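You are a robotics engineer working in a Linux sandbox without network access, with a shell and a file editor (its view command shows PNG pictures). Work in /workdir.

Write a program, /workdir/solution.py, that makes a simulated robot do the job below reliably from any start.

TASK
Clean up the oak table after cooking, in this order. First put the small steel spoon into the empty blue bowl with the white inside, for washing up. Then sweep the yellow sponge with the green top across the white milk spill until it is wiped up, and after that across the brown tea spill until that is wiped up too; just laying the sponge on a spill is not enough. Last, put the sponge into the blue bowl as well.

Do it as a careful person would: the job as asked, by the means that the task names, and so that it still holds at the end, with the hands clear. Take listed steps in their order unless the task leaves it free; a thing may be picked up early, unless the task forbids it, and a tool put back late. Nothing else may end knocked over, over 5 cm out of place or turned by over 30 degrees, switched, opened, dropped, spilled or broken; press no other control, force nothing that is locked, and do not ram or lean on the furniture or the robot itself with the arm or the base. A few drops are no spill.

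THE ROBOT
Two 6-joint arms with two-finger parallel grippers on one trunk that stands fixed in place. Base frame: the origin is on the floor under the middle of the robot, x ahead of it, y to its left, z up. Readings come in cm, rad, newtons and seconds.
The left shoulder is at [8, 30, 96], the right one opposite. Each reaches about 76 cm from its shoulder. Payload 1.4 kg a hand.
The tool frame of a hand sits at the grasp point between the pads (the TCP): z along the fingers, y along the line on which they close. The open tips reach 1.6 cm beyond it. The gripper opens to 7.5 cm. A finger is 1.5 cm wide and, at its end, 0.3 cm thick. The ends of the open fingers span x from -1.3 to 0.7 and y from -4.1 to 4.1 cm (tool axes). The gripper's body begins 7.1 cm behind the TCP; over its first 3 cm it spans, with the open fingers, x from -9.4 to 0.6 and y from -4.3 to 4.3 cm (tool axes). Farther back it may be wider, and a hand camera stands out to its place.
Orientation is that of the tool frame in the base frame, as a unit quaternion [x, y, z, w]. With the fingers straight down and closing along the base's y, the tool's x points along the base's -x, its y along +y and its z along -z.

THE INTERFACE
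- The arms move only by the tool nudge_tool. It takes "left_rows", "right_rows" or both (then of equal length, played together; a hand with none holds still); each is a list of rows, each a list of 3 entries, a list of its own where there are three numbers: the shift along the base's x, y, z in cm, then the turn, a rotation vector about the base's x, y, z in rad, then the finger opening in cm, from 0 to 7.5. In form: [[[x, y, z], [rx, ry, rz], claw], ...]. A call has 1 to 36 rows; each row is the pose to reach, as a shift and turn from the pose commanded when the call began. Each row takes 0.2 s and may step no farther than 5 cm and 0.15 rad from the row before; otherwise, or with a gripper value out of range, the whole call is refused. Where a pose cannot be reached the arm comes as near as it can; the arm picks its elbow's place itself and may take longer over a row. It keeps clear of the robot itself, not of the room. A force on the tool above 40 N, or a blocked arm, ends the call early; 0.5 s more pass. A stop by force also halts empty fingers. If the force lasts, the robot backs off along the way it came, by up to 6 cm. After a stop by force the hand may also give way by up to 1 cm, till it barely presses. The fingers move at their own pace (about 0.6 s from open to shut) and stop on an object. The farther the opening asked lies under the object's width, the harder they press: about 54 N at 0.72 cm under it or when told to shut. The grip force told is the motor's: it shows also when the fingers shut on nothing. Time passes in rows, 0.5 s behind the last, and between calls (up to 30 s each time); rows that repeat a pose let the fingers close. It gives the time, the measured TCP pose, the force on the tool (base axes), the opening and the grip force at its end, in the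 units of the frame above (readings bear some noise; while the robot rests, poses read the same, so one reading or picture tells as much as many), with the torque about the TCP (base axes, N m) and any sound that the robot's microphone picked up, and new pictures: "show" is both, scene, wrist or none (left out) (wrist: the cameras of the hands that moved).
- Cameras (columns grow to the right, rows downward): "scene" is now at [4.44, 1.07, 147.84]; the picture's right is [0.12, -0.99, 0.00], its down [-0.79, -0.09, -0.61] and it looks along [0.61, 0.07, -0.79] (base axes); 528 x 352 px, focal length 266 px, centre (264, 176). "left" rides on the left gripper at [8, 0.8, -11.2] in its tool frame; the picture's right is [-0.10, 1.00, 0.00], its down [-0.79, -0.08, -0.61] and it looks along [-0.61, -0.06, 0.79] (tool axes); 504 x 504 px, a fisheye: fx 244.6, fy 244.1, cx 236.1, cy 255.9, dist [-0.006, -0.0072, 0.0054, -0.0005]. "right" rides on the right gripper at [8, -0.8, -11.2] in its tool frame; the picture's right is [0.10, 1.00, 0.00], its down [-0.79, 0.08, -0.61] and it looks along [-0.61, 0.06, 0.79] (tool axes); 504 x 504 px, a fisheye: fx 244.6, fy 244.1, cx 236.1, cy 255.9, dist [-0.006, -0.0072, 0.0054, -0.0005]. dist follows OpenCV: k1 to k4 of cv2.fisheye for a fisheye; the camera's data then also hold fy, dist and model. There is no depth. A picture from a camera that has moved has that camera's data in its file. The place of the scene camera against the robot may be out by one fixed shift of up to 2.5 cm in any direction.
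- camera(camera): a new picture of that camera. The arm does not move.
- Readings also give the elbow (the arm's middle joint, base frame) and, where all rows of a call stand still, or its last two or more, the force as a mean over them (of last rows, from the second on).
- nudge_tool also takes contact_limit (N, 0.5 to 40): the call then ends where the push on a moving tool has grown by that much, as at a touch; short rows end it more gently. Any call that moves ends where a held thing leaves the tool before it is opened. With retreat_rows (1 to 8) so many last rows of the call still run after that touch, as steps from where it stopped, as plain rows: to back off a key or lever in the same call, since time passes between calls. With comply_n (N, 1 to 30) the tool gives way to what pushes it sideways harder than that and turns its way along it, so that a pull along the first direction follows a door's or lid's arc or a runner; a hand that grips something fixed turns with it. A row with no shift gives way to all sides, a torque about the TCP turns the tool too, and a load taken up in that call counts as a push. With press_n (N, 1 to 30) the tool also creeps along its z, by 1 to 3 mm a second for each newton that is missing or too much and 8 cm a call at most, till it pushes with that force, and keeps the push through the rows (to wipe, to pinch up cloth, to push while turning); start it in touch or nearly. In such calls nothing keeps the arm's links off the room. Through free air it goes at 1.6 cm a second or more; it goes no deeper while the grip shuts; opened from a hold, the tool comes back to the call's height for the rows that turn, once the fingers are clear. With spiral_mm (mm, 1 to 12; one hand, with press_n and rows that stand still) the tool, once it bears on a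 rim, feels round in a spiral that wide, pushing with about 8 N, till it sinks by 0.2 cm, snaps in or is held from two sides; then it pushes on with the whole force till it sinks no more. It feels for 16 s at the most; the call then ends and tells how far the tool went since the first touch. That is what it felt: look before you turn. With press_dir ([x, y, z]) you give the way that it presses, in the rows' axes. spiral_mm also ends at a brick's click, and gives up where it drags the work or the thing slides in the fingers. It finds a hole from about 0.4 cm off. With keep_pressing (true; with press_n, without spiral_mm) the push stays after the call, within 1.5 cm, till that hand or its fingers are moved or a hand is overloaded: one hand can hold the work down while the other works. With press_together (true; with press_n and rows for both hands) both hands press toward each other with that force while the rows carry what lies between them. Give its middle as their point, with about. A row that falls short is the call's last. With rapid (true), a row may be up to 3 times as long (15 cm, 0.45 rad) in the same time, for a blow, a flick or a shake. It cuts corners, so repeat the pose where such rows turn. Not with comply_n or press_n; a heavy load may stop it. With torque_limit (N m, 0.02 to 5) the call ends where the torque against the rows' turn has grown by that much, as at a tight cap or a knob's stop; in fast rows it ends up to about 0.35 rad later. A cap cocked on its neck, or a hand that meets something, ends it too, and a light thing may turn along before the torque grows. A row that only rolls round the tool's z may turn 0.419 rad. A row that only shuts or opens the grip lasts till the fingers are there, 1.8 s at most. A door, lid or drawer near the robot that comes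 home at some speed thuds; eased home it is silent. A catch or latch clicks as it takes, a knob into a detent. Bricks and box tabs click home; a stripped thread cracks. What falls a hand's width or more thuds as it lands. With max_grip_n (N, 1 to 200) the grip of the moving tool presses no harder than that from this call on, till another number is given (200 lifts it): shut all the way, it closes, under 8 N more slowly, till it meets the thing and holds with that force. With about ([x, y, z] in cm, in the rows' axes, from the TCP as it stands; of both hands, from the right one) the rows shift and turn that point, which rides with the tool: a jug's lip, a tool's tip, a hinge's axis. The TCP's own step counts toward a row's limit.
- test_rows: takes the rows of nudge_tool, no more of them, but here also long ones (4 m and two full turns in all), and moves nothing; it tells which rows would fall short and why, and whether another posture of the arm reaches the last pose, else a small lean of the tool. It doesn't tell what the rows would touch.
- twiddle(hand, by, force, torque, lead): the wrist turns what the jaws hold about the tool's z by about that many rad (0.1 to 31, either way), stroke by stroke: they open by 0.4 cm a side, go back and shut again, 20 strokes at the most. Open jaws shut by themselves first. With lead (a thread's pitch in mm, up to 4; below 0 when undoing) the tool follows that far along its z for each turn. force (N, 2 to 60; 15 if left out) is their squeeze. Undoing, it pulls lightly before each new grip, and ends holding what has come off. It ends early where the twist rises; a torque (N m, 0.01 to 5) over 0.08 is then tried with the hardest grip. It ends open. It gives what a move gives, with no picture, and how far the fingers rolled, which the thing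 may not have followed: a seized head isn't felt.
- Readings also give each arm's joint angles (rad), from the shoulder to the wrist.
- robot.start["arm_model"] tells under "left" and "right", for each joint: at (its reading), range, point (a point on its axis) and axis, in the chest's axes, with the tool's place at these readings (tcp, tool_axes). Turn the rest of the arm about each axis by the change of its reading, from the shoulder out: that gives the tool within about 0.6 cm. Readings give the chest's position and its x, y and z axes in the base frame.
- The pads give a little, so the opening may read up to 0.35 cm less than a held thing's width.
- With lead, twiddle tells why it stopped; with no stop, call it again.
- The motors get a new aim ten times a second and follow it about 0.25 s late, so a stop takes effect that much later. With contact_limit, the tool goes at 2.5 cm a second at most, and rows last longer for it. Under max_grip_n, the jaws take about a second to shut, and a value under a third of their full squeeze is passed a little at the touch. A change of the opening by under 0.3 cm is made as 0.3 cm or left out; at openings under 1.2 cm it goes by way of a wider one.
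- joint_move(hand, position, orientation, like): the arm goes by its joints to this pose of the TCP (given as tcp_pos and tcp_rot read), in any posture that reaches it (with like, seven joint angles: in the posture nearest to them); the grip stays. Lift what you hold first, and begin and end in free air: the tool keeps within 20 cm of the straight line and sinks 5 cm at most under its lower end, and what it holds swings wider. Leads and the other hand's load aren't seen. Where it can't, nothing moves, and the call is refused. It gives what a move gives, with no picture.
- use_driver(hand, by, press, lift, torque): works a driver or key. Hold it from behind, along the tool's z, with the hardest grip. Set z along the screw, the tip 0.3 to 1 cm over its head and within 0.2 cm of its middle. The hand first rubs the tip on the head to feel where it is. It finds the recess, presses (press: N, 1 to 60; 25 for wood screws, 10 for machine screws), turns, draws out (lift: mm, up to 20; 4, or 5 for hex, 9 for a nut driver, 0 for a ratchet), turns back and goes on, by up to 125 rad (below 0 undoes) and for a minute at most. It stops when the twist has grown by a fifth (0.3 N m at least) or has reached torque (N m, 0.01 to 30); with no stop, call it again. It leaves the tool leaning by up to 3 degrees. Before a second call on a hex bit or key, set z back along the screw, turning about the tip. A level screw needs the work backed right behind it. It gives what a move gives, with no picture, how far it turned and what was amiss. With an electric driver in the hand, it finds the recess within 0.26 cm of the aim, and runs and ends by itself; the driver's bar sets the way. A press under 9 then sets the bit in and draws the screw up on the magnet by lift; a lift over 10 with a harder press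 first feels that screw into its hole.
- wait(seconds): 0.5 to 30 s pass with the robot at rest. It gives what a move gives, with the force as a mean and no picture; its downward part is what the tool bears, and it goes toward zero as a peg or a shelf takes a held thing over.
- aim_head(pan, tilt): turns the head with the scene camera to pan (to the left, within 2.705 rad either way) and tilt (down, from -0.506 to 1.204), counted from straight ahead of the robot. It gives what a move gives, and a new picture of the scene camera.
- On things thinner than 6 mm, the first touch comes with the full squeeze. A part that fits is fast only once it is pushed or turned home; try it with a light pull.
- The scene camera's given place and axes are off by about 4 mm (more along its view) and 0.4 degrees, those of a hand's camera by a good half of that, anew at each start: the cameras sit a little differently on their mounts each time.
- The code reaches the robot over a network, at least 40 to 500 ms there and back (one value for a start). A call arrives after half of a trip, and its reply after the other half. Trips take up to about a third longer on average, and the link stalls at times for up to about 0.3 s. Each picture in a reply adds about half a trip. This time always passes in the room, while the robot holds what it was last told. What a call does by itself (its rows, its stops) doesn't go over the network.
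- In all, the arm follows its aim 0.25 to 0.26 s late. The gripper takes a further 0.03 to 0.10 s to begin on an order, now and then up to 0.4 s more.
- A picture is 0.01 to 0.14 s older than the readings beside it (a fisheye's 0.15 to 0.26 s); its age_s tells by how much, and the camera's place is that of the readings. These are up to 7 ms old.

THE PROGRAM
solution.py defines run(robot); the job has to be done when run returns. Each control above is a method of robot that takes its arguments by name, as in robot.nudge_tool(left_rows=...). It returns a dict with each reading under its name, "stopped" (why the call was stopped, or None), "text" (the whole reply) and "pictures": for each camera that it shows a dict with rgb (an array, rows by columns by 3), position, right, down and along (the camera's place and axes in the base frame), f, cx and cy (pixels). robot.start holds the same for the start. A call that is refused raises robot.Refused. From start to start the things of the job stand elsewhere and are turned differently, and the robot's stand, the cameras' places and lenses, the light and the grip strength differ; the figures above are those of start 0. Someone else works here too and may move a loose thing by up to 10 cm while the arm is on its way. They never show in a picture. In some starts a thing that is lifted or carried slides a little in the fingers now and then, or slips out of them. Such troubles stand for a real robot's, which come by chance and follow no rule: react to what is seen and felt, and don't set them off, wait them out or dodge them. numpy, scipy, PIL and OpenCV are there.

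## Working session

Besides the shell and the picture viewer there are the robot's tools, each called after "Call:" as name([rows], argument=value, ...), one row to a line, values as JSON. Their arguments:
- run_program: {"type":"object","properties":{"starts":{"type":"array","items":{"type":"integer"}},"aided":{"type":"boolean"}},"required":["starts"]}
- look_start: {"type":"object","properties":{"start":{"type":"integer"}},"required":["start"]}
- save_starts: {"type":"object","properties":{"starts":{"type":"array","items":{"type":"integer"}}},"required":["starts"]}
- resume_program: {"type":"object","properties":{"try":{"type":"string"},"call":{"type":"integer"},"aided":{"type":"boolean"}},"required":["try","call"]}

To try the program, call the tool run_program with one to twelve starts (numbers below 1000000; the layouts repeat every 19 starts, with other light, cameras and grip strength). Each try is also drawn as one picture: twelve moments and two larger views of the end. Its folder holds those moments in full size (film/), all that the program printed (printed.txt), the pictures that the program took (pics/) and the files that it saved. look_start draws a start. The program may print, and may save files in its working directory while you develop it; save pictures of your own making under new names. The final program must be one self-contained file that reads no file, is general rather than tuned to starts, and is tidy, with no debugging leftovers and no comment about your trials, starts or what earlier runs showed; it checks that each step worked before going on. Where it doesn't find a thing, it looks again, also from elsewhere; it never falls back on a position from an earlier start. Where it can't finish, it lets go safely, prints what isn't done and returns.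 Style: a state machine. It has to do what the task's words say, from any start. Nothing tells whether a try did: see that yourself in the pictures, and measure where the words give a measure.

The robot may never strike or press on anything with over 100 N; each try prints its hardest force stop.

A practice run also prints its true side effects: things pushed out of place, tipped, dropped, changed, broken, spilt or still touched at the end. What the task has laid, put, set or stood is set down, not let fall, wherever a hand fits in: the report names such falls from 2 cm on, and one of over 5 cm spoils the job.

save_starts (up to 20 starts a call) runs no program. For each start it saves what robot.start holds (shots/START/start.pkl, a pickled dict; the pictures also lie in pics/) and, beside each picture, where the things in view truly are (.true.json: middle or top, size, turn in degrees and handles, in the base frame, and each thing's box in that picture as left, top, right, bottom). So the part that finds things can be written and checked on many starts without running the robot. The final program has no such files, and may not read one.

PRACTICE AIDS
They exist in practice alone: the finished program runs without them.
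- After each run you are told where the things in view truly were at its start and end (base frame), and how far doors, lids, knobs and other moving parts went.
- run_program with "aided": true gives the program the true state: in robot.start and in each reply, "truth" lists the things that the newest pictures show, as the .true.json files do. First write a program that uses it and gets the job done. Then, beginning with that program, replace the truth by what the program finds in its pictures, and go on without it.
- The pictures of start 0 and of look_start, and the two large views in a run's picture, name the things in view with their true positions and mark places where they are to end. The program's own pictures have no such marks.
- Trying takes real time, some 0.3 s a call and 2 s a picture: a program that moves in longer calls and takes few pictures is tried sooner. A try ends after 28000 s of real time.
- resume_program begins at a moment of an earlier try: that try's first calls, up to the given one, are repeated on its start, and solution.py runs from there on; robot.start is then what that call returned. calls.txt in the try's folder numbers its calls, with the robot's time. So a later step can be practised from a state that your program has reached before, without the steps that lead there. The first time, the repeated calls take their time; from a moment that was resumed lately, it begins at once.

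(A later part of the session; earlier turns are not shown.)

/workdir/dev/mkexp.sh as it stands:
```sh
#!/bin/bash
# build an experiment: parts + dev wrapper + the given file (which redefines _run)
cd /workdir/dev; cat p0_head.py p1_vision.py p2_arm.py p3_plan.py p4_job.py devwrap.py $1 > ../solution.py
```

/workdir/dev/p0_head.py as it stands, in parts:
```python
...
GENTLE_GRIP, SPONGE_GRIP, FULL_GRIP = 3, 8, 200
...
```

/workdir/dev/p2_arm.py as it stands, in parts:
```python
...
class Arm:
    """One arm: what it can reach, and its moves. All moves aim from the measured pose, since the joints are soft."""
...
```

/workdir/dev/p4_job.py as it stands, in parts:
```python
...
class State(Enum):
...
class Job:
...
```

View /tmp/a.png

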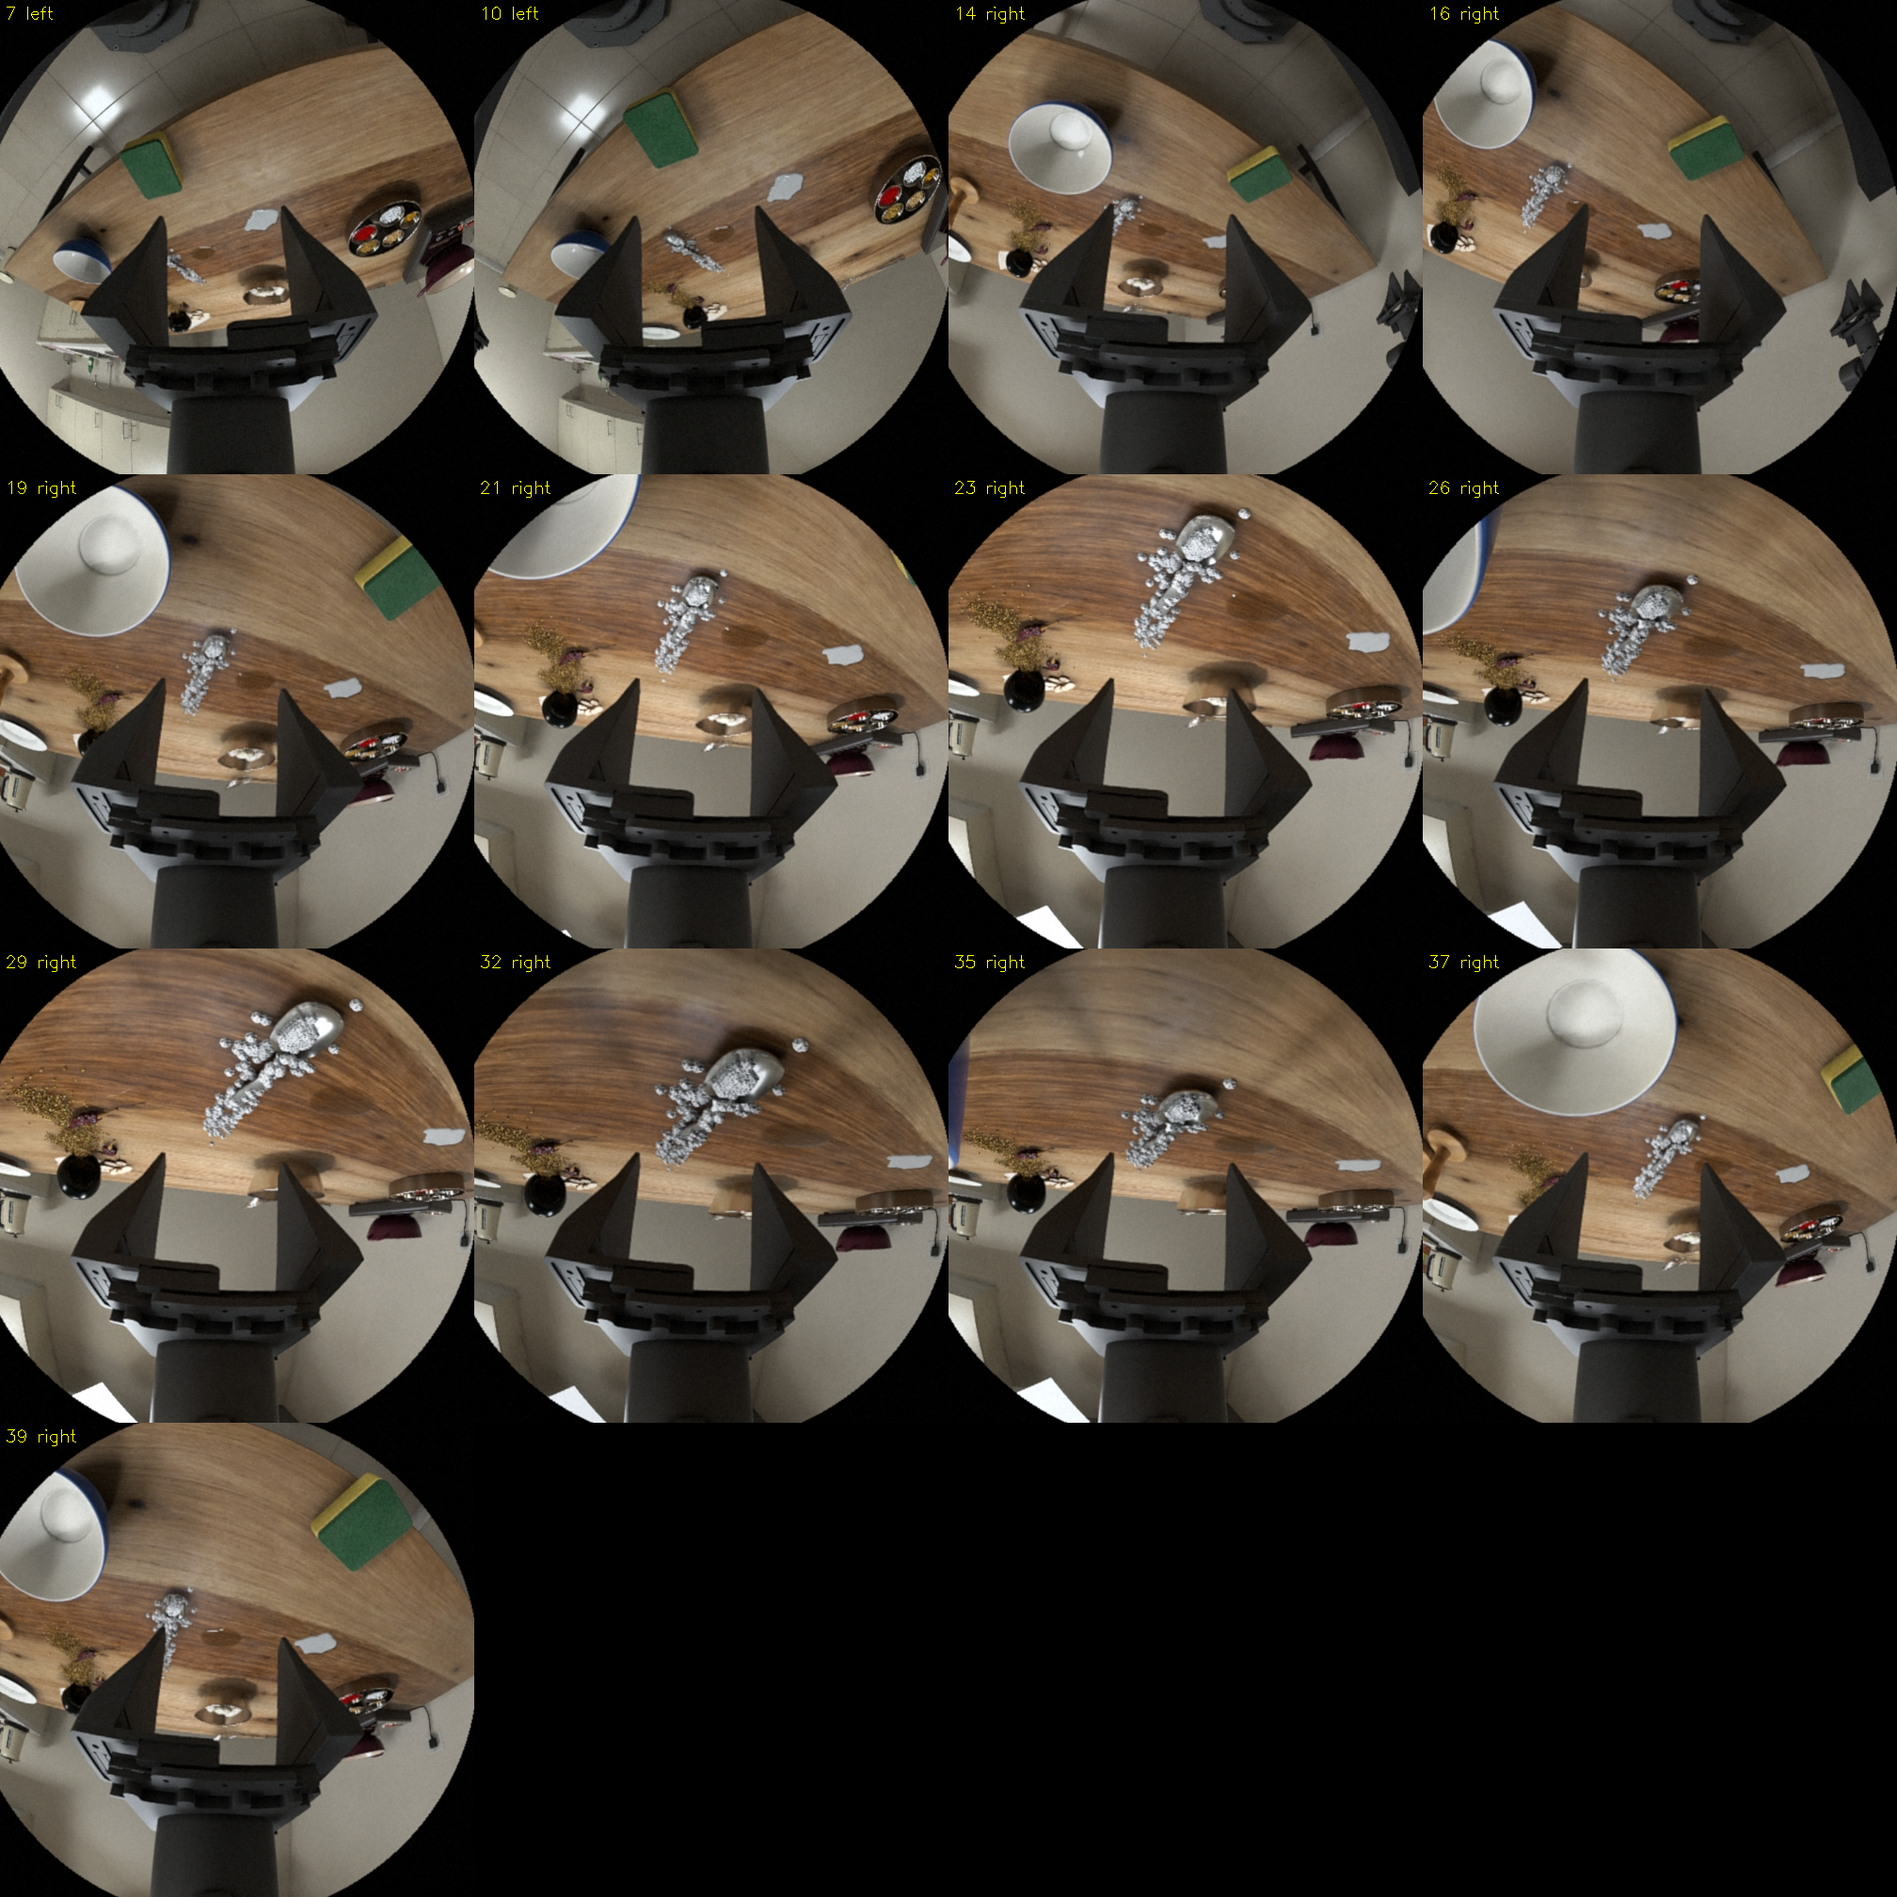

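```bash
cd /workdir; grep -l "slipped" runs/*/printed.txt | while read f; do d=$(dirname $f); echo "$d: $(tr '\n' '|' < $f | cut -c1-260)"; done; ls runs | wc -l
```

```text
runs/010_start43: [c144] Setback: the sponge slipped out of the right hand.|[c155] Stopped, since neither hand can get at the spoon. Not done: put the spoon into the bowl; put the sponge into the bowl.|
runs/016_start47: [c16] Setback: the spoon slipped out of the right hand.|[c153] All is done.|
runs/020_start74: [c35] Setback: the spoon slipped out of the right hand.|[c179] All is done.|
runs/026_start85: Setback: the spoon slipped out of the right hand.|All is done.|
runs/033_start75: [c18] Setback: the spoon slipped out of the right hand.|[c29] Setback: the spoon has moved.|[c65] Setback: the right hand missed the spoon.|[c218] All is done.|
runs/034_start209: [c19] Setback: the spoon slipped out of the right hand.|[c168] All is done.|
runs/037_start232: [c9] Setback: the spoon has moved.|[c30] Setback: the spoon slipped out of the right hand.|[c49] Setback: the spoon slipped out of the right hand.|[c67] Setback: the right hand missed the spoon.|[c221] All is done.|
runs/042_start207: [c4] Setback: the spoon no longer lies well for this hold.|[c9] Setback: the spoon no longer lies well for this hold.|[c25] Setback: the right hand missed the spoon.|[c46] Setback: the right hand missed the spoon.|[c59] Setback: the spoon no longer lies well f
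runs/044_start245: [c8] Setback: the spoon has moved.|[c15] Setback: the spoon no longer lies well for this hold.|[c33] Setback: the spoon slipped out of the right hand.|[c197] All is done.|
runs/045_start91: Setback: the spoon slipped out of the right hand.|All is done.|
runs/045_start96: Setback: the spoon slipped out of the right hand.|All is done.|
runs/046_start105: Setback: the spoon has moved.|Setback: the spoon slipped out of the right hand.|All is done.|
runs/046_start107: Setback: the spoon slipped out of the right hand.|All is done.|
runs/046_start112: Setback: the spoon slipped out of the right hand.|Stopped, since neither hand can get at the spoon. Not done: put the spoon into the bowl; wipe up the milk; wipe up the tea; put the sponge into the bowl.|
171
```

```bash
cd /workdir; for r in 016_start47 020_start74 033_start75 034_start209 037_start232 042_start207 044_start245; do echo == $r; grep -n -B7 "slipped" runs/$r/dev.txt | cut -c1-175; done
```

```text
== 016_start47
25-    c11 t22.6 r n8 P d[0 0 0] -> [33.41 -5.01 86.96] h60 l25 F[-0.4, 0.0, 5.8] op4.49 g0.0  
26-    c12 t28.0 r n12 d[0 0 0] -> [33.81 -5.   86.95] h60 l26 F[-1.8, -2.4, 3.5] op1.16 g5.7  
27-    c13 t29.6 r n5 d[0 0 0] -> [33.82 -5.   86.95] h60 l26 F[-1.3, -1.5, 3.8] op1.05 g50.1  
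28-    c14 t30.8 r n3 d[0.  0.  3.2] -> [33.23 -5.42 88.61] h59 l23 F[-0.5, -1.0, -3.1] op1.05 g49.8  
29-    c15 t31.7 r n2 d[0. 0. 1.] -> [33.28 -5.37 89.56] h59 l23 F[1.1, -0.6, -2.1] op1.05 g49.5  
30-STATE over_bowl call 15 spoon
31-    c16 t33.9 r n13 d[ 14.2 -18.4   9.4] -> [ 41.52 -12.64  91.91] h36 l26 F[-0.1, 0.6, -0.3] op0.0 g25.5 stopped in row 6 (right hand): the held thing left the tool; the c
32:Setback: the spoon slipped out of the right hand.
== 020_start74
61-    c30 t105.5 r n2 d[ 0.2 -0.3 -1.7] -> [50.4  -8.08 87.92] h12 l20 F[1.4, 0.8, 2.6] j1.16 op4.46 g0.1  
62-    c31 t107.7 r n8 P d[0 0 0] -> [50.43 -8.04 87.05] h12 l20 F[1.8, 2.6, 5.2] j1.19 op4.46 g0.1  
63-    c32 t112.9 r n12 d[0 0 0] -> [50.56 -8.23 87.02] h12 l21 F[1.1, 1.7, 3.8] j1.19 op1.33 g4.2  
64-    c33 t114.5 r n5 d[0 0 0] -> [50.57 -8.27 87.01] h12 l21 F[-4.0, -1.5, 2.8] j1.19 op1.22 g51.7  
65-    c34 t115.7 r n3 d[0.  0.  3.2] -> [50.28 -8.46 88.92] h12 l19 F[-10.4, -3.6, -2.5] j1.11 op1.22 g51.6  
66-STATE over_bowl call 34 spoon
67-    c35 t117.2 r n15 d[  2.5 -15.6  10.5] -> [ 50.72 -10.22  94.14] h12 l19 F[5.8, 1.9, 1.8] j0.91 op0.0 g39.0 stopped in row 4 (right hand): the held thing left the tool; 
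68:Setback: the spoon slipped out of the right hand.
== 033_start75
28-    c12 t32.9 r n8 P d[0 0 0] -> [35.22  6.82 87.19] h77 l15 F[1.4, 2.6, 4.7] j1.07 op4.5 g0.1  
29-    c13 t37.2 r n12 d[0 0 0] -> [35.58  6.95 87.08] h77 l16 F[-1.7, -2.5, 3.4] j1.07 op2.39 g0.0  
30-    c14 t39.5 r n8 P d[0 0 0] -> [35.58  6.97 87.06] h77 l16 F[2.8, 3.1, 4.8] j1.07 op2.39 g0.1  
31-    c15 t43.2 r n12 d[0 0 0] -> [35.84  6.96 87.04] h77 l16 F[-0.9, -1.2, 4.6] j1.08 op1.3 g5.8  
32-    c16 t44.9 r n5 d[0 0 0] -> [35.87  6.96 87.04] h77 l16 F[-0.1, 0.0, 4.8] j1.08 op1.22 g48.1  
33-    c17 t46.1 r n3 d[0.  0.  3.2] -> [35.22  6.52 88.74] h77 l15 F[-4.1, -4.0, -2.5] j1.02 op1.22 g47.9  
34-    c18 t47.9 r n2 d[0. 0. 1.] -> [35.28  6.55 89.77] h76 l15 F[1.6, 1.2, 0.0] j0.97 op0.0 g43.7 stopped in row 2 (right hand): the held thing left the tool; the commanded 
35:Setback: the spoon slipped out of the right hand.
== 034_start209
30-    c14 t34.2 r n2 d[-0.1  0.1 -1.5] -> [46.18  3.08 87.83] h10 l20 F[4.9, 4.4, 1.6] j0.87 op4.5 g0.1  
31-    c15 t36.4 r n8 P d[0 0 0] -> [46.16  3.04 86.55] h10 l20 F[4.9, 4.2, 6.0] j0.92 op4.48 g0.1  
32-    c16 t41.7 r n12 d[0 0 0] -> [46.31  3.33 86.53] h10 l21 F[-4.0, -2.9, 2.1] j0.93 op1.32 g3.0  
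33-    c17 t43.3 r n5 d[0 0 0] -> [46.32  3.33 86.53] h10 l21 F[-5.2, -4.5, 1.4] j0.93 op1.22 g46.8  
34-    c18 t44.9 r n5 d[0.  0.  3.2] -> [46.    3.04 88.5 ] h10 l19 F[-5.3, -5.5, -2.3] j0.82 op1.22 g46.3  
35-STATE over_bowl call 18 spoon
36-    c19 t47.6 r n33 d[  8.1 -28.4  10.5] -> [51.55 -8.16 88.61] h10 l19 F[0.4, 0.9, 0.3] j0.98 op0.0 g37.3 stopped in row 8 (right hand): the held thing left the tool; the 
37:Setback: the spoon slipped out of the right hand.
== 037_start232
56-    c25 t60.2 r n8 P d[0 0 0] -> [ 36.83 -11.5   87.19] h81 l36 F[-2.3, -1.1, 6.1] j1.96 op2.34 g0.2  
57-    c26 t64.1 r n12 d[0 0 0] -> [ 37.22 -11.43  87.12] h81 l36 F[-0.4, -0.2, 3.8] j1.96 op1.02 g6.4  
58-    c27 t65.8 r n5 d[0 0 0] -> [ 37.15 -11.35  87.11] h81 l36 F[-1.9, -1.1, 4.6] j1.96 op0.96 g52.9  
59-    c28 t67.1 r n3 d[0.  0.  3.2] -> [ 36.23 -11.81  88.65] h81 l35 F[-1.2, 0.0, -3.2] j1.91 op0.96 g53.0  
60-    c29 t68.3 r n2 d[0.  0.  1.2] -> [ 36.23 -11.7   89.78] h81 l35 F[-0.2, 1.0, -1.8] j1.89 op0.96 g52.6  
61-STATE over_bowl call 29 spoon
62-    c30 t71.0 r n15 d[ 10.6 -10.    9.8] -> [ 41.8  -15.82  97.64] h46 l35 F[-0.9, -0.7, 0.4] j1.82 op0.0 g37.6 stopped in row 8 (right hand): the held thing left the tool;
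63:Setback: the spoon slipped out of the right hand.
--
92-    c44 t101.2 r n12 d[0 0 0] -> [ 37.45 -20.34  87.41] h55 l46 F[-2.0, -0.9, 2.2] j2.32 op2.34 g0.1  
93-    c45 t103.5 r n8 P d[0 0 0] -> [ 37.45 -20.3   87.38] h55 l46 F[-0.5, -2.6, 6.9] j2.33 op2.32 g0.0  
94-    c46 t107.5 r n12 d[0 0 0] -> [ 37.81 -20.33  87.33] h55 l46 F[-0.8, 0.5, 4.2] j2.33 op1.02 g19.4  
95-    c47 t109.2 r n5 d[0 0 0] -> [ 37.81 -20.31  87.33] h55 l46 F[1.3, -0.3, 5.0] j2.33 op0.98 g51.9  
96-    c48 t110.5 r n3 d[0.  0.  3.2] -> [ 36.91 -20.25  89.17] h55 l45 F[0.4, -1.4, -3.4] j2.28 op0.98 g51.8  
97-STATE over_bowl call 48 spoon
98-    c49 t112.9 r n14 d[10.  -1.6 10.6] -> [ 38.61 -20.66  97.77] h47 l45 F[1.0, -0.1, -0.1] j2.12 op0.0 g37.5 stopped in row 7 (right hand): the held thing left the tool; t
99:Setback: the spoon slipped out of the right hand.
== 042_start207
193-    c84 t316.6 r n8 P d[0 0 0] -> [ 48.03 -18.15  86.85] h85 l11 F[3.9, 2.0, 4.7] j1.33 op4.47 g0.1  
194-    c85 t321.9 r n12 d[0 0 0] -> [ 48.38 -18.08  86.8 ] h85 l11 F[-1.9, -0.1, 2.5] j1.34 op1.29 g5.5  
195-    c86 t324.2 r n7 d[-4.3  2.5  0.5] -> [ 44.86 -16.01  86.84] h85 l10 F[5.6, -0.4, 3.3] j1.50 op1.29 g5.9  
196-    c87 t326.0 r n5 d[0 0 0] -> [ 44.78 -16.01  86.85] h85 l10 F[4.5, 1.0, 2.4] j1.50 op1.2 g53.6  
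197-    c88 t327.4 r n3 d[0.  0.  3.2] -> [ 43.43 -16.03  88.65] h85 l9 F[0.9, 0.1, -3.3] j1.44 op1.2 g53.4  
198-STATE set_down call 88 spoon
199-    c89 t329.6 r n19 d[ 4.8 -1.1  0.7] -> [ 43.67 -15.95  96.84] h86 l10 F[-1.6, 0.7, -0.3] j1.21 op0.0 g37.8 stopped in row 4 (right hand): the held thing left the tool; 
200:Setback: the spoon slipped out of the right hand.
== 044_start245
71-    c27 t74.0 r n2 d[-0.   0.2 -1.8] -> [ 60.69 -15.88  89.42] h-8 l35 F[8.0, 3.3, 0.0] j1.01 op4.49 g0.1  
72-    c28 t75.3 r n2 d[ 0.   0.1 -1.6] -> [ 60.72 -15.83  87.98] h-9 l35 F[6.2, 1.8, 0.9] j1.07 op4.49 g0.2  
73-    c29 t77.8 r n8 P d[0 0 0] -> [ 60.86 -15.83  87.24] h-9 l36 F[3.8, 1.6, 2.7] j1.12 op4.49 g0.9  
74-    c30 t83.5 r n12 d[0 0 0] -> [ 61.03 -15.84  87.26] h-9 l37 F[1.2, 0.4, 1.3] j1.14 op1.3 g7.0  
75-    c31 t85.0 r n3 d[0.9 0.5 0.5] -> [ 61.72 -15.45  87.77] h-9 l37 F[-6.8, -3.8, -0.8] j1.03 op1.3 g6.4  
76-    c32 t86.8 r n5 d[0 0 0] -> [ 62.   -15.46  88.14] h-9 l37 F[0.7, 0.0, -0.1] j1.02 op0.0 g11.6 stopped in row 4 (right hand): the held thing left the tool; the commanded
77-    c33 t88.3 r n3 d[0.  0.  3.2] -> [ 61.86 -15.5   90.6 ] h-9 l37 F[-2.9, -1.4, -1.6] j0.93 op0.0 g11.3  
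78:Setback: the spoon slipped out of the right hand.
```

```bash
cd /workdir/dev; cat > x1.py <<'E'


_sf=Arm.set_fingers
def set_fingers(self,opening,force=FULL_GRIP):
    if opening==0.0 and force==FULL_GRIP: force=10
    return _sf(self,opening,force)
Arm.set_fingers=set_fingers
_sv=Job.survey
def survey(self):
    s=_sv(self)
    if self.purpose!='spoon': return State.DONE
    return s
Job.survey=survey
E
./mkexp.sh x1.py
```

```text
(no output)
```

Call:
run_program(starts=[112,107,105,96,91,85,47,74,75,209,232,93], aided=true)

```text
start 112: the program ran to its end; ended at 287 s after 124 calls; force stops 0; side effects: sponge was laid on the spill, not wiped over it; picture: runs/048_start112/film.png
truly, at the start (base frame, cm): steel spice spoon middle [62.1, -11.0, 85.6], turned -2.0 degrees; cereal bowl middle [49.2, -25.5, 88.4], turned -9.0 degrees; sponge middle [40.8, 3.7, 86.6]; salt cup middle [70.6, 40.2, 86.8], turned -90.0 degrees; red chilli powder cup middle [74.0, 33.3, 86.8], turned -90.0 degrees; round steel masala box middle [76.1, 39.3, 86.7], turned -90.0 degrees; turmeric cup middle [74.8, 46.1, 86.8], turned -90.0 degrees; coriander powder cup middle [80.7, 34.6, 86.8], turned -90.0 degrees; dry mango powder cup middle [80.6, 42.0, 86.8], turned -90.0 degrees
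truly, at the end (base frame, cm): steel spice spoon middle [52.1, -24.8, 89.6], turned 11.0 degrees; cereal bowl middle [49.2, -25.5, 88.4], turned -8.0 degrees; sponge middle [40.8, 3.7, 86.6]
[c17] Setback: the right hand was stopped: stopped in row 5 (right hand): the held thing left the tool; the commanded pose is now the measured one.
[c41] Setback: the spoon slipped out of the right hand.
[c57] Setback: the spoon slipped out of the right hand.
[c95] Setback: the spoon slipped out of the right hand.
[c124] All is done.

start 107: the program ran to its end; ended at 58 s after 29 calls; force stops 0; side effects: sponge was laid on the spill, not wiped over it; picture: runs/048_start107/film.png
truly, at the start (base frame, cm): steel spice spoon middle [40.0, -13.1, 85.6], turned 153.0 degrees; cereal bowl middle [48.2, -33.6, 88.4], turned -63.0 degrees; sponge middle [39.6, 3.4, 86.6]; salt cup middle [60.6, 35.2, 86.8], turned -90.0 degrees; red chilli powder cup middle [64.0, 28.3, 86.8], turned -90.0 degrees; round steel masala box middle [66.1, 34.3, 86.7], turned -90.0 degrees; turmeric cup middle [64.8, 41.1, 86.8], turned -90.0 degrees; coriander powder cup middle [70.7, 29.6, 86.8], turned -90.0 degrees; dry mango powder cup middle [70.6, 37.0, 86.8], turned -90.0 degrees; long dried red chilli middle [68.9, -31.5, 85.5], turned -90.0 degrees; wooden tikki presser middle [63.0, -53.5, 90.8], turned -90.0 degrees; hob's higher key middle [75.0, 52.5, 90.8], slid to -0.0 (shut 0.0, open 0.2); hob's lower key middle [75.0, 57.5, 90.8], slid to -0.0 (shut 0.0, open 0.2)
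truly, at the end (base frame, cm): steel spice spoon middle [45.1, -33.1, 89.6], turned 171.0 degrees; cereal bowl middle [48.2, -33.6, 88.4], turned -63.0 degrees; sponge middle [39.6, 3.4, 86.6]; salt cup middle [60.6, 35.2, 86.8], turned -90.0 degrees; wooden tikki presser middle [63.0, -53.5, 90.8], turned -90.0 degrees; turmeric cup middle [64.8, 41.1, 86.8], turned -90.0 degrees; red chilli powder cup middle [64.0, 28.3, 86.8], turned -90.0 degrees; round steel masala box middle [66.1, 34.3, 86.7], turned -90.0 degrees
truly, parts that move: hob's higher key slides from 0 (shut) to 2 (open) mm: -0 at the start, -0 to -0 on the way, -0 at the end; hob's lower key slides from 0 (shut) to 2 (open) mm: -0 at the start, -0 to -0 on the way, -0 at the end
[c29] All is done.

start 105: the program ran to its end; ended at 73 s after 31 calls; force stops 0; side effects: sponge was laid on the spill, not wiped over it; picture: runs/048_start105/film.png
truly, at the start (base frame, cm): steel spice spoon middle [34.8, -5.5, 85.6], turned 153.0 degrees; cereal bowl middle [47.7, -29.1, 88.4], turned -7.0 degrees; sponge middle [37.8, 17.4, 86.6]; red chilli powder cup middle [64.0, 38.3, 86.8], turned -90.0 degrees; salt cup middle [60.6, 45.2, 86.8], turned -90.0 degrees; round steel masala box middle [66.1, 44.3, 86.7], turned -90.0 degrees; coriander powder cup middle [70.7, 39.6, 86.8], turned -90.0 degrees; turmeric cup middle [64.8, 51.1, 86.8], turned -90.0 degrees; wooden tikki presser middle [63.0, -43.5, 90.8], turned -90.0 degrees; dry mango powder cup middle [70.6, 47.0, 86.8], turned -90.0 degrees; long dried red chilli middle [68.9, -21.5, 85.5], turned -90.0 degrees; boiled round knobbed arbi middle [77.5, 9.2, 88.4]; leaf-shaped steel bowl middle [78.0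, 9.8, 87.6], turned -90.0 degrees; boiled oval cream arbi middle [80.3, 13.4, 87.1]; boiled long tapered arbi middle [79.6, 11.0, 86.5]
truly, at the end (base frame, cm): steel spice spoon middle [44.9, -29.1, 89.6], turned -178.0 degrees; cereal bowl middle [47.7, -29.1, 88.4], turned -7.0 degrees; sponge middle [37.8, 17.4, 86.6]; salt cup middle [60.6, 45.2, 86.8], turned -90.0 degrees; wooden tikki presser middle [63.0, -43.5, 90.8], turned -90.0 degrees; red chilli powder cup middle [64.0, 38.3, 86.8], turned -90.0 degrees; turmeric cup middle [64.8, 51.1, 86.8], turned -90.0 degrees; round steel masala box middle [66.1, 44.3, 86.7], turned -90.0 degrees
[c31] All is done.

start 96: the program ran to its end; ended at 66 s after 30 calls; force stops 0; side effects: sponge was laid on the spill, not wiped over it; picture: runs/048_start96/film.png
truly, at the start (base frame, cm): steel spice spoon middle [42.8, -6.2, 85.6], turned -39.0 degrees; cereal bowl middle [51.2, -28.6, 88.4], turned -109.0 degrees; sponge middle [33.8, 10.6, 86.6]; salt cup middle [60.6, 40.2, 86.8], turned -90.0 degrees; red chilli powder cup middle [64.0, 33.3, 86.8], turned -90.0 degrees; round steel masala box middle [66.1, 39.3, 86.7], turned -90.0 degrees; turmeric cup middle [64.8, 46.1, 86.8], turned -90.0 degrees; coriander powder cup middle [70.7, 34.6, 86.8], turned -90.0 degrees; dry mango powder cup middle [70.6, 42.0, 86.8], turned -90.0 degrees; wooden tikki presser middle [63.0, -48.5, 90.8], turned -90.0 degrees; long dried red chilli middle [68.9, -26.5, 85.5], turned -90.0 degrees; boiled stubby yellow arbi middle [74.6, 6.2, 86.6]; boiled plump grey arbi middle [74.7, 3.4, 86.7]; hob's higher key middle [75.0, 57.5, 90.8], slid to -0.0 (shut 0.0, open 0.2)
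truly, at the end (base frame, cm): steel spice spoon middle [54.4, -28.4, 89.6], turned 8.0 degrees; cereal bowl middle [51.2, -28.6, 88.4], turned -109.0 degrees; sponge middle [33.8, 10.6, 86.6]; salt cup middle [60.6, 40.2, 86.8], turned -90.0 degrees; wooden tikki presser middle [63.0, -48.5, 90.8], turned -90.0 degrees; turmeric cup middle [64.8, 46.1, 86.8], turned -90.0 degrees; red chilli powder cup middle [64.0, 33.3, 86.8], turned -90.0 degrees; round steel masala box middle [66.1, 39.3, 86.7], turned -90.0 degrees
truly, parts that move: hob's higher key slides from 0 (shut) to 2 (open) mm: -0 at the start, -0 to -0 on the way, -0 at the end
[c30] All is done.

start 91: the program ran to its end; ended at 76 s after 34 calls; force stops 0; side effects: sponge was laid on the spill, not wiped over it; picture: runs/048_start91/film.png
truly, at the start (base frame, cm): steel spice spoon middle [34.2, -5.9, 85.6], turned -81.0 degrees; cereal bowl middle [59.9, -25.7, 88.4], turned 93.0 degrees; sponge middle [45.7, 21.2, 86.6]; salt cup middle [65.6, 40.2, 86.8], turned -90.0 degrees; red chilli powder cup middle [69.0, 33.3, 86.8], turned -90.0 degrees; round steel masala box middle [71.1, 39.3, 86.7], turned -90.0 degrees; wooden tikki presser middle [68.0, -48.5, 90.8], turned -90.0 degrees; long dried red chilli middle [73.9, -26.5, 85.5], turned -90.0 degrees; turmeric cup middle [69.8, 46.1, 86.8], turned -90.0 degrees; coriander powder cup middle [75.7, 34.6, 86.8], turned -90.0 degrees; dry mango powder cup middle [75.6, 42.0, 86.8], turned -90.0 degrees
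truly, at the end (base frame, cm): steel spice spoon middle [56.9, -26.2, 89.6], turned -170.0 degrees; cereal bowl middle [59.9, -25.7, 88.4], turned 93.0 degrees; sponge middle [45.7, 21.2, 86.6]; salt cup middle [65.6, 40.2, 86.8], turned -90.0 degrees; wooden tikki presser middle [68.0, -48.5, 90.8], turned -90.0 degrees; turmeric cup middle [69.8, 46.1, 86.8], turned -90.0 degrees
[c34] All is done.

start 85: the program ran to its end; ended at 61 s after 31 calls; force stops 0; side effects: sponge was laid on the spill, not wiped over it; picture: runs/048_start85/film.png
truly, at the start (base frame, cm): steel spice spoon middle [34.1, -3.1, 85.6], turned -117.0 degrees; cereal bowl middle [52.0, -23.8, 88.4], turned 175.0 degrees; sponge middle [31.8, 11.8, 86.6]; red chilli powder cup middle [64.0, 38.3, 86.8], turned -90.0 degrees; salt cup middle [60.6, 45.2, 86.8], turned -90.0 degrees; round steel masala box middle [66.1, 44.3, 86.7], turned -90.0 degrees; coriander powder cup middle [70.7, 39.6, 86.8], turned -90.0 degrees; turmeric cup middle [64.8, 51.1, 86.8], turned -90.0 degrees; wooden tikki presser middle [63.0, -43.5, 90.8], turned -90.0 degrees; dry mango powder cup middle [70.6, 47.0, 86.8], turned -90.0 degrees; long dried red chilli middle [68.9, -21.5, 85.5], turned -90.0 degrees; boiled round knobbed arbi middle [77.5, 9.2, 88.4]; leaf-shaped steel bowl middle [78.0, 9.8, 87.6], turned -90.0 degrees; boiled oval cream arbi middle [80.3, 13.4, 87.1]; boiled long tapered arbi middle [79.6, 11.0, 86.5]
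truly, at the end (base frame, cm): steel spice spoon middle [48.8, -24.7, 89.7], turned -164.0 degrees; cereal bowl middle [52.0, -23.8, 88.4], turned 175.0 degrees; sponge middle [31.8, 11.8, 86.6]; salt cup middle [60.6, 45.2, 86.8], turned -90.0 degrees; wooden tikki presser middle [63.0, -43.5, 90.8], turned -90.0 degrees; red chilli powder cup middle [64.0, 38.3, 86.8], turned -90.0 degrees; turmeric cup middle [64.8, 51.1, 86.8], turned -90.0 degrees; round steel masala box middle [66.1, 44.3, 86.7], turned -90.0 degrees
[c31] All is done.

start 47: the program ran to its end; ended at 56 s after 30 calls; force stops 0; side effects: sponge was laid on the spill, not wiped over it; picture: runs/048_start47/film.png
truly, at the start (base frame, cm): steel spice spoon middle [34.1, -3.1, 85.6], turned -117.0 degrees; cereal bowl middle [52.0, -23.8, 88.4], turned 175.0 degrees; sponge middle [31.8, 11.8, 86.6]; red chilli powder cup middle [64.0, 38.3, 86.8], turned -90.0 degrees; salt cup middle [60.6, 45.2, 86.8], turned -90.0 degrees; round steel masala box middle [66.1, 44.3, 86.7], turned -90.0 degrees; coriander powder cup middle [70.7, 39.6, 86.8], turned -90.0 degrees; turmeric cup middle [64.8, 51.1, 86.8], turned -90.0 degrees; wooden tikki presser middle [63.0, -43.5, 90.8], turned -90.0 degrees; dry mango powder cup middle [70.6, 47.0, 86.8], turned -90.0 degrees; long dried red chilli middle [68.9, -21.5, 85.5], turned -90.0 degrees; boiled plump grey arbi middle [74.7, 8.4, 86.7]; boiled round knobbed arbi middle [77.5, 9.2, 88.4]; leaf-shaped steel bowl middle [78.0, 9.8, 87.6], turned -90.0 degrees; boiled oval cream arbi middle [80.3, 13.4, 87.1]; boiled long tapered arbi middle [79.6, 11.0, 86.5]
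truly, at the end (base frame, cm): steel spice spoon middle [48.6, -24.4, 89.7], turned -164.0 degrees; cereal bowl middle [52.0, -23.8, 88.4], turned 175.0 degrees; sponge middle [31.8, 11.8, 86.6]; salt cup middle [60.6, 45.2, 86.8], turned -90.0 degrees; wooden tikki presser middle [63.0, -43.5, 90.8], turned -90.0 degrees; red chilli powder cup middle [64.0, 38.3, 86.8], turned -90.0 degrees; turmeric cup middle [64.8, 51.1, 86.8], turned -90.0 degrees; round steel masala box middle [66.1, 44.3, 86.7], turned -90.0 degrees
[c30] All is done.

start 74: the program ran to its end; ended at 98 s after 42 calls; force stops 0; side effects: sponge was laid on the spill, not wiped over it; picture: runs/048_start74/film.png
truly, at the start (base frame, cm): steel spice spoon middle [62.1, -11.0, 85.6], turned -2.0 degrees; cereal bowl middle [49.2, -25.5, 88.4], turned -9.0 degrees; sponge middle [40.8, 3.7, 86.6]; salt cup middle [70.6, 40.2, 86.8], turned -90.0 degrees; red chilli powder cup middle [74.0, 33.3, 86.8], turned -90.0 degrees; round steel masala box middle [76.1, 39.3, 86.7], turned -90.0 degrees; turmeric cup middle [74.8, 46.1, 86.8], turned -90.0 degrees; coriander powder cup middle [80.7, 34.6, 86.8], turned -90.0 degrees; dry mango powder cup middle [80.6, 42.0, 86.8], turned -90.0 degrees
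truly, at the end (base frame, cm): steel spice spoon middle [55.2, -24.2, 90.7], turned 10.0 degrees; cereal bowl middle [49.2, -25.5, 88.4], turned -9.0 degrees; sponge middle [40.8, 3.7, 86.6]
[c40] Setback: the spoon slipped out of the right hand.
[c42] All is done.

start 75: the program ran to its end; ended at 105 s after 45 calls; force stops 0; side effects: sponge was laid on the spill, not wiped over it; picture: runs/048_start75/film.png
truly, at the start (base frame, cm): steel spice spoon middle [35.1, 4.2, 85.6], turned 78.0 degrees; cereal bowl middle [46.8, -42.5, 88.4], turned -61.0 degrees; sponge middle [47.6, -5.5, 86.6]; salt cup middle [65.6, 35.2, 86.8], turned -90.0 degrees; red chilli powder cup middle [69.0, 28.3, 86.8], turned -90.0 degrees; round steel masala box middle [71.1, 34.3, 86.7], turned -90.0 degrees; turmeric cup middle [69.8, 41.1, 86.8], turned -90.0 degrees; coriander powder cup middle [75.7, 29.6, 86.8], turned -90.0 degrees; dry mango powder cup middle [75.6, 37.0, 86.8], turned -90.0 degrees; long dried red chilli middle [73.9, -31.5, 85.5], turned -90.0 degrees; wooden tikki presser middle [68.0, -53.5, 90.8], turned -90.0 degrees
truly, at the end (base frame, cm): steel spice spoon middle [49.5, -43.5, 89.6], turned -21.0 degrees; cereal bowl middle [46.8, -42.5, 88.4], turned -61.0 degrees; sponge middle [47.6, -5.5, 86.6]; salt cup middle [65.6, 35.2, 86.8], turned -90.0 degrees; wooden tikki presser middle [68.0, -53.5, 90.8], turned -90.0 degrees
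[c9] Setback: the spoon has moved.
[c45] All is done.

start 209: the program ran to its end; ended at 68 s after 32 calls; force stops 0; side effects: sponge was laid on the spill, not wiped over it; picture: runs/048_start209/film.png
truly, at the start (base frame, cm): steel spice spoon middle [43.5, 3.7, 85.6], turned 16.0 degrees; cereal bowl middle [50.5, -25.2, 88.4], turned -78.0 degrees; sponge middle [48.3, 24.6, 86.6]; salt cup middle [70.6, 45.2, 86.8], turned -90.0 degrees; red chilli powder cup middle [74.0, 38.3, 86.8], turned -90.0 degrees; round steel masala box middle [76.1, 44.3, 86.7], turned -90.0 degrees; turmeric cup middle [74.8, 51.1, 86.8], turned -90.0 degrees; coriander powder cup middle [80.7, 39.6, 86.8], turned -90.0 degrees; dry mango powder cup middle [80.6, 47.0, 86.8], turned -90.0 degrees; wooden tikki presser middle [73.0, -43.5, 90.8], turned -90.0 degrees
truly, at the end (base frame, cm): steel spice spoon middle [53.4, -25.0, 89.6], turned 3.0 degrees; cereal bowl middle [50.5, -25.2, 88.4], turned -78.0 degrees; sponge middle [48.3, 24.6, 86.6]
[c32] All is done.

start 232: the program ran to its end; ended at 66 s after 31 calls; force stops 0; side effects: sponge was laid on the spill, not wiped over it; picture: runs/048_start232/film.png
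truly, at the start (base frame, cm): steel spice spoon middle [38.1, -3.8, 85.6], turned -100.0 degrees; cereal bowl middle [51.9, -22.2, 88.4], turned -80.0 degrees; sponge middle [43.1, 15.6, 86.6]; salt cup middle [65.6, 45.2, 86.8], turned -90.0 degrees; red chilli powder cup middle [69.0, 38.3, 86.8], turned -90.0 degrees; round steel masala box middle [71.1, 44.3, 86.7], turned -90.0 degrees; turmeric cup middle [69.8, 51.1, 86.8], turned -90.0 degrees; coriander powder cup middle [75.7, 39.6, 86.8], turned -90.0 degrees; wooden tikki presser middle [68.0, -43.5, 90.8], turned -90.0 degrees; dry mango powder cup middle [75.6, 47.0, 86.8], turned -90.0 degrees; long dried red chilli middle [73.9, -21.5, 85.5], turned -90.0 degrees
truly, at the end (base frame, cm): steel spice spoon middle [49.2, -22.8, 89.5], turned -167.0 degrees; cereal bowl middle [51.9, -22.2, 88.4], turned -80.0 degrees; sponge middle [43.1, 15.6, 86.6]; salt cup middle [65.6, 45.2, 86.8], turned -90.0 degrees; wooden tikki presser middle [68.0, -43.5, 90.8], turned -90.0 degrees; red chilli powder cup middle [69.0, 38.3, 86.8], turned -90.0 degrees
[c31] All is done.

start 93: the program ran to its end; ended at 179 s after 46 calls; force stops 0; side effects: sponge was laid on the spill, not wiped over it; picture: runs/048_start93/film.png
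truly, at the start (base frame, cm): steel spice spoon middle [62.1, -11.0, 85.6], turned -2.0 degrees; cereal bowl middle [49.2, -25.5, 88.4], turned -9.0 degrees; sponge middle [40.8, 3.7, 86.6]; salt cup middle [70.6, 40.2, 86.8], turned -90.0 degrees; red chilli powder cup middle [74.0, 33.3, 86.8], turned -90.0 degrees; round steel masala box middle [76.1, 39.3, 86.7], turned -90.0 degrees; turmeric cup middle [74.8, 46.1, 86.8], turned -90.0 degrees; coriander powder cup middle [80.7, 34.6, 86.8], turned -90.0 degrees; dry mango powder cup middle [80.6, 42.0, 86.8], turned -90.0 degrees
truly, at the end (base frame, cm): steel spice spoon middle [55.7, -14.4, 85.6], turned 0.0 degrees; cereal bowl middle [49.2, -25.5, 88.4], turned -9.0 degrees; sponge middle [40.8, 3.7, 86.6]
[c9] Setback: the right hand does not see the spoon.
[c15] Setback: the spoon no longer lies well for this hold.
[c19] Setback: the spoon no longer lies well for this hold.
[c23] Setback: the spoon no longer lies well for this hold.
[c28] Setback: the spoon no longer lies well for this hold.
[c33] Setback: the spoon no longer lies well for this hold.
[c39] Setback: the spoon no longer lies well for this hold.
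[c44] Setback: the spoon no longer lies well for this hold.
[c46] Stopped, since there were too many attempts to put the spoon into the bowl. Not done: put the spoon into the bowl; wipe up the milk; wipe up the tea; put the sponge into the bowl.
```

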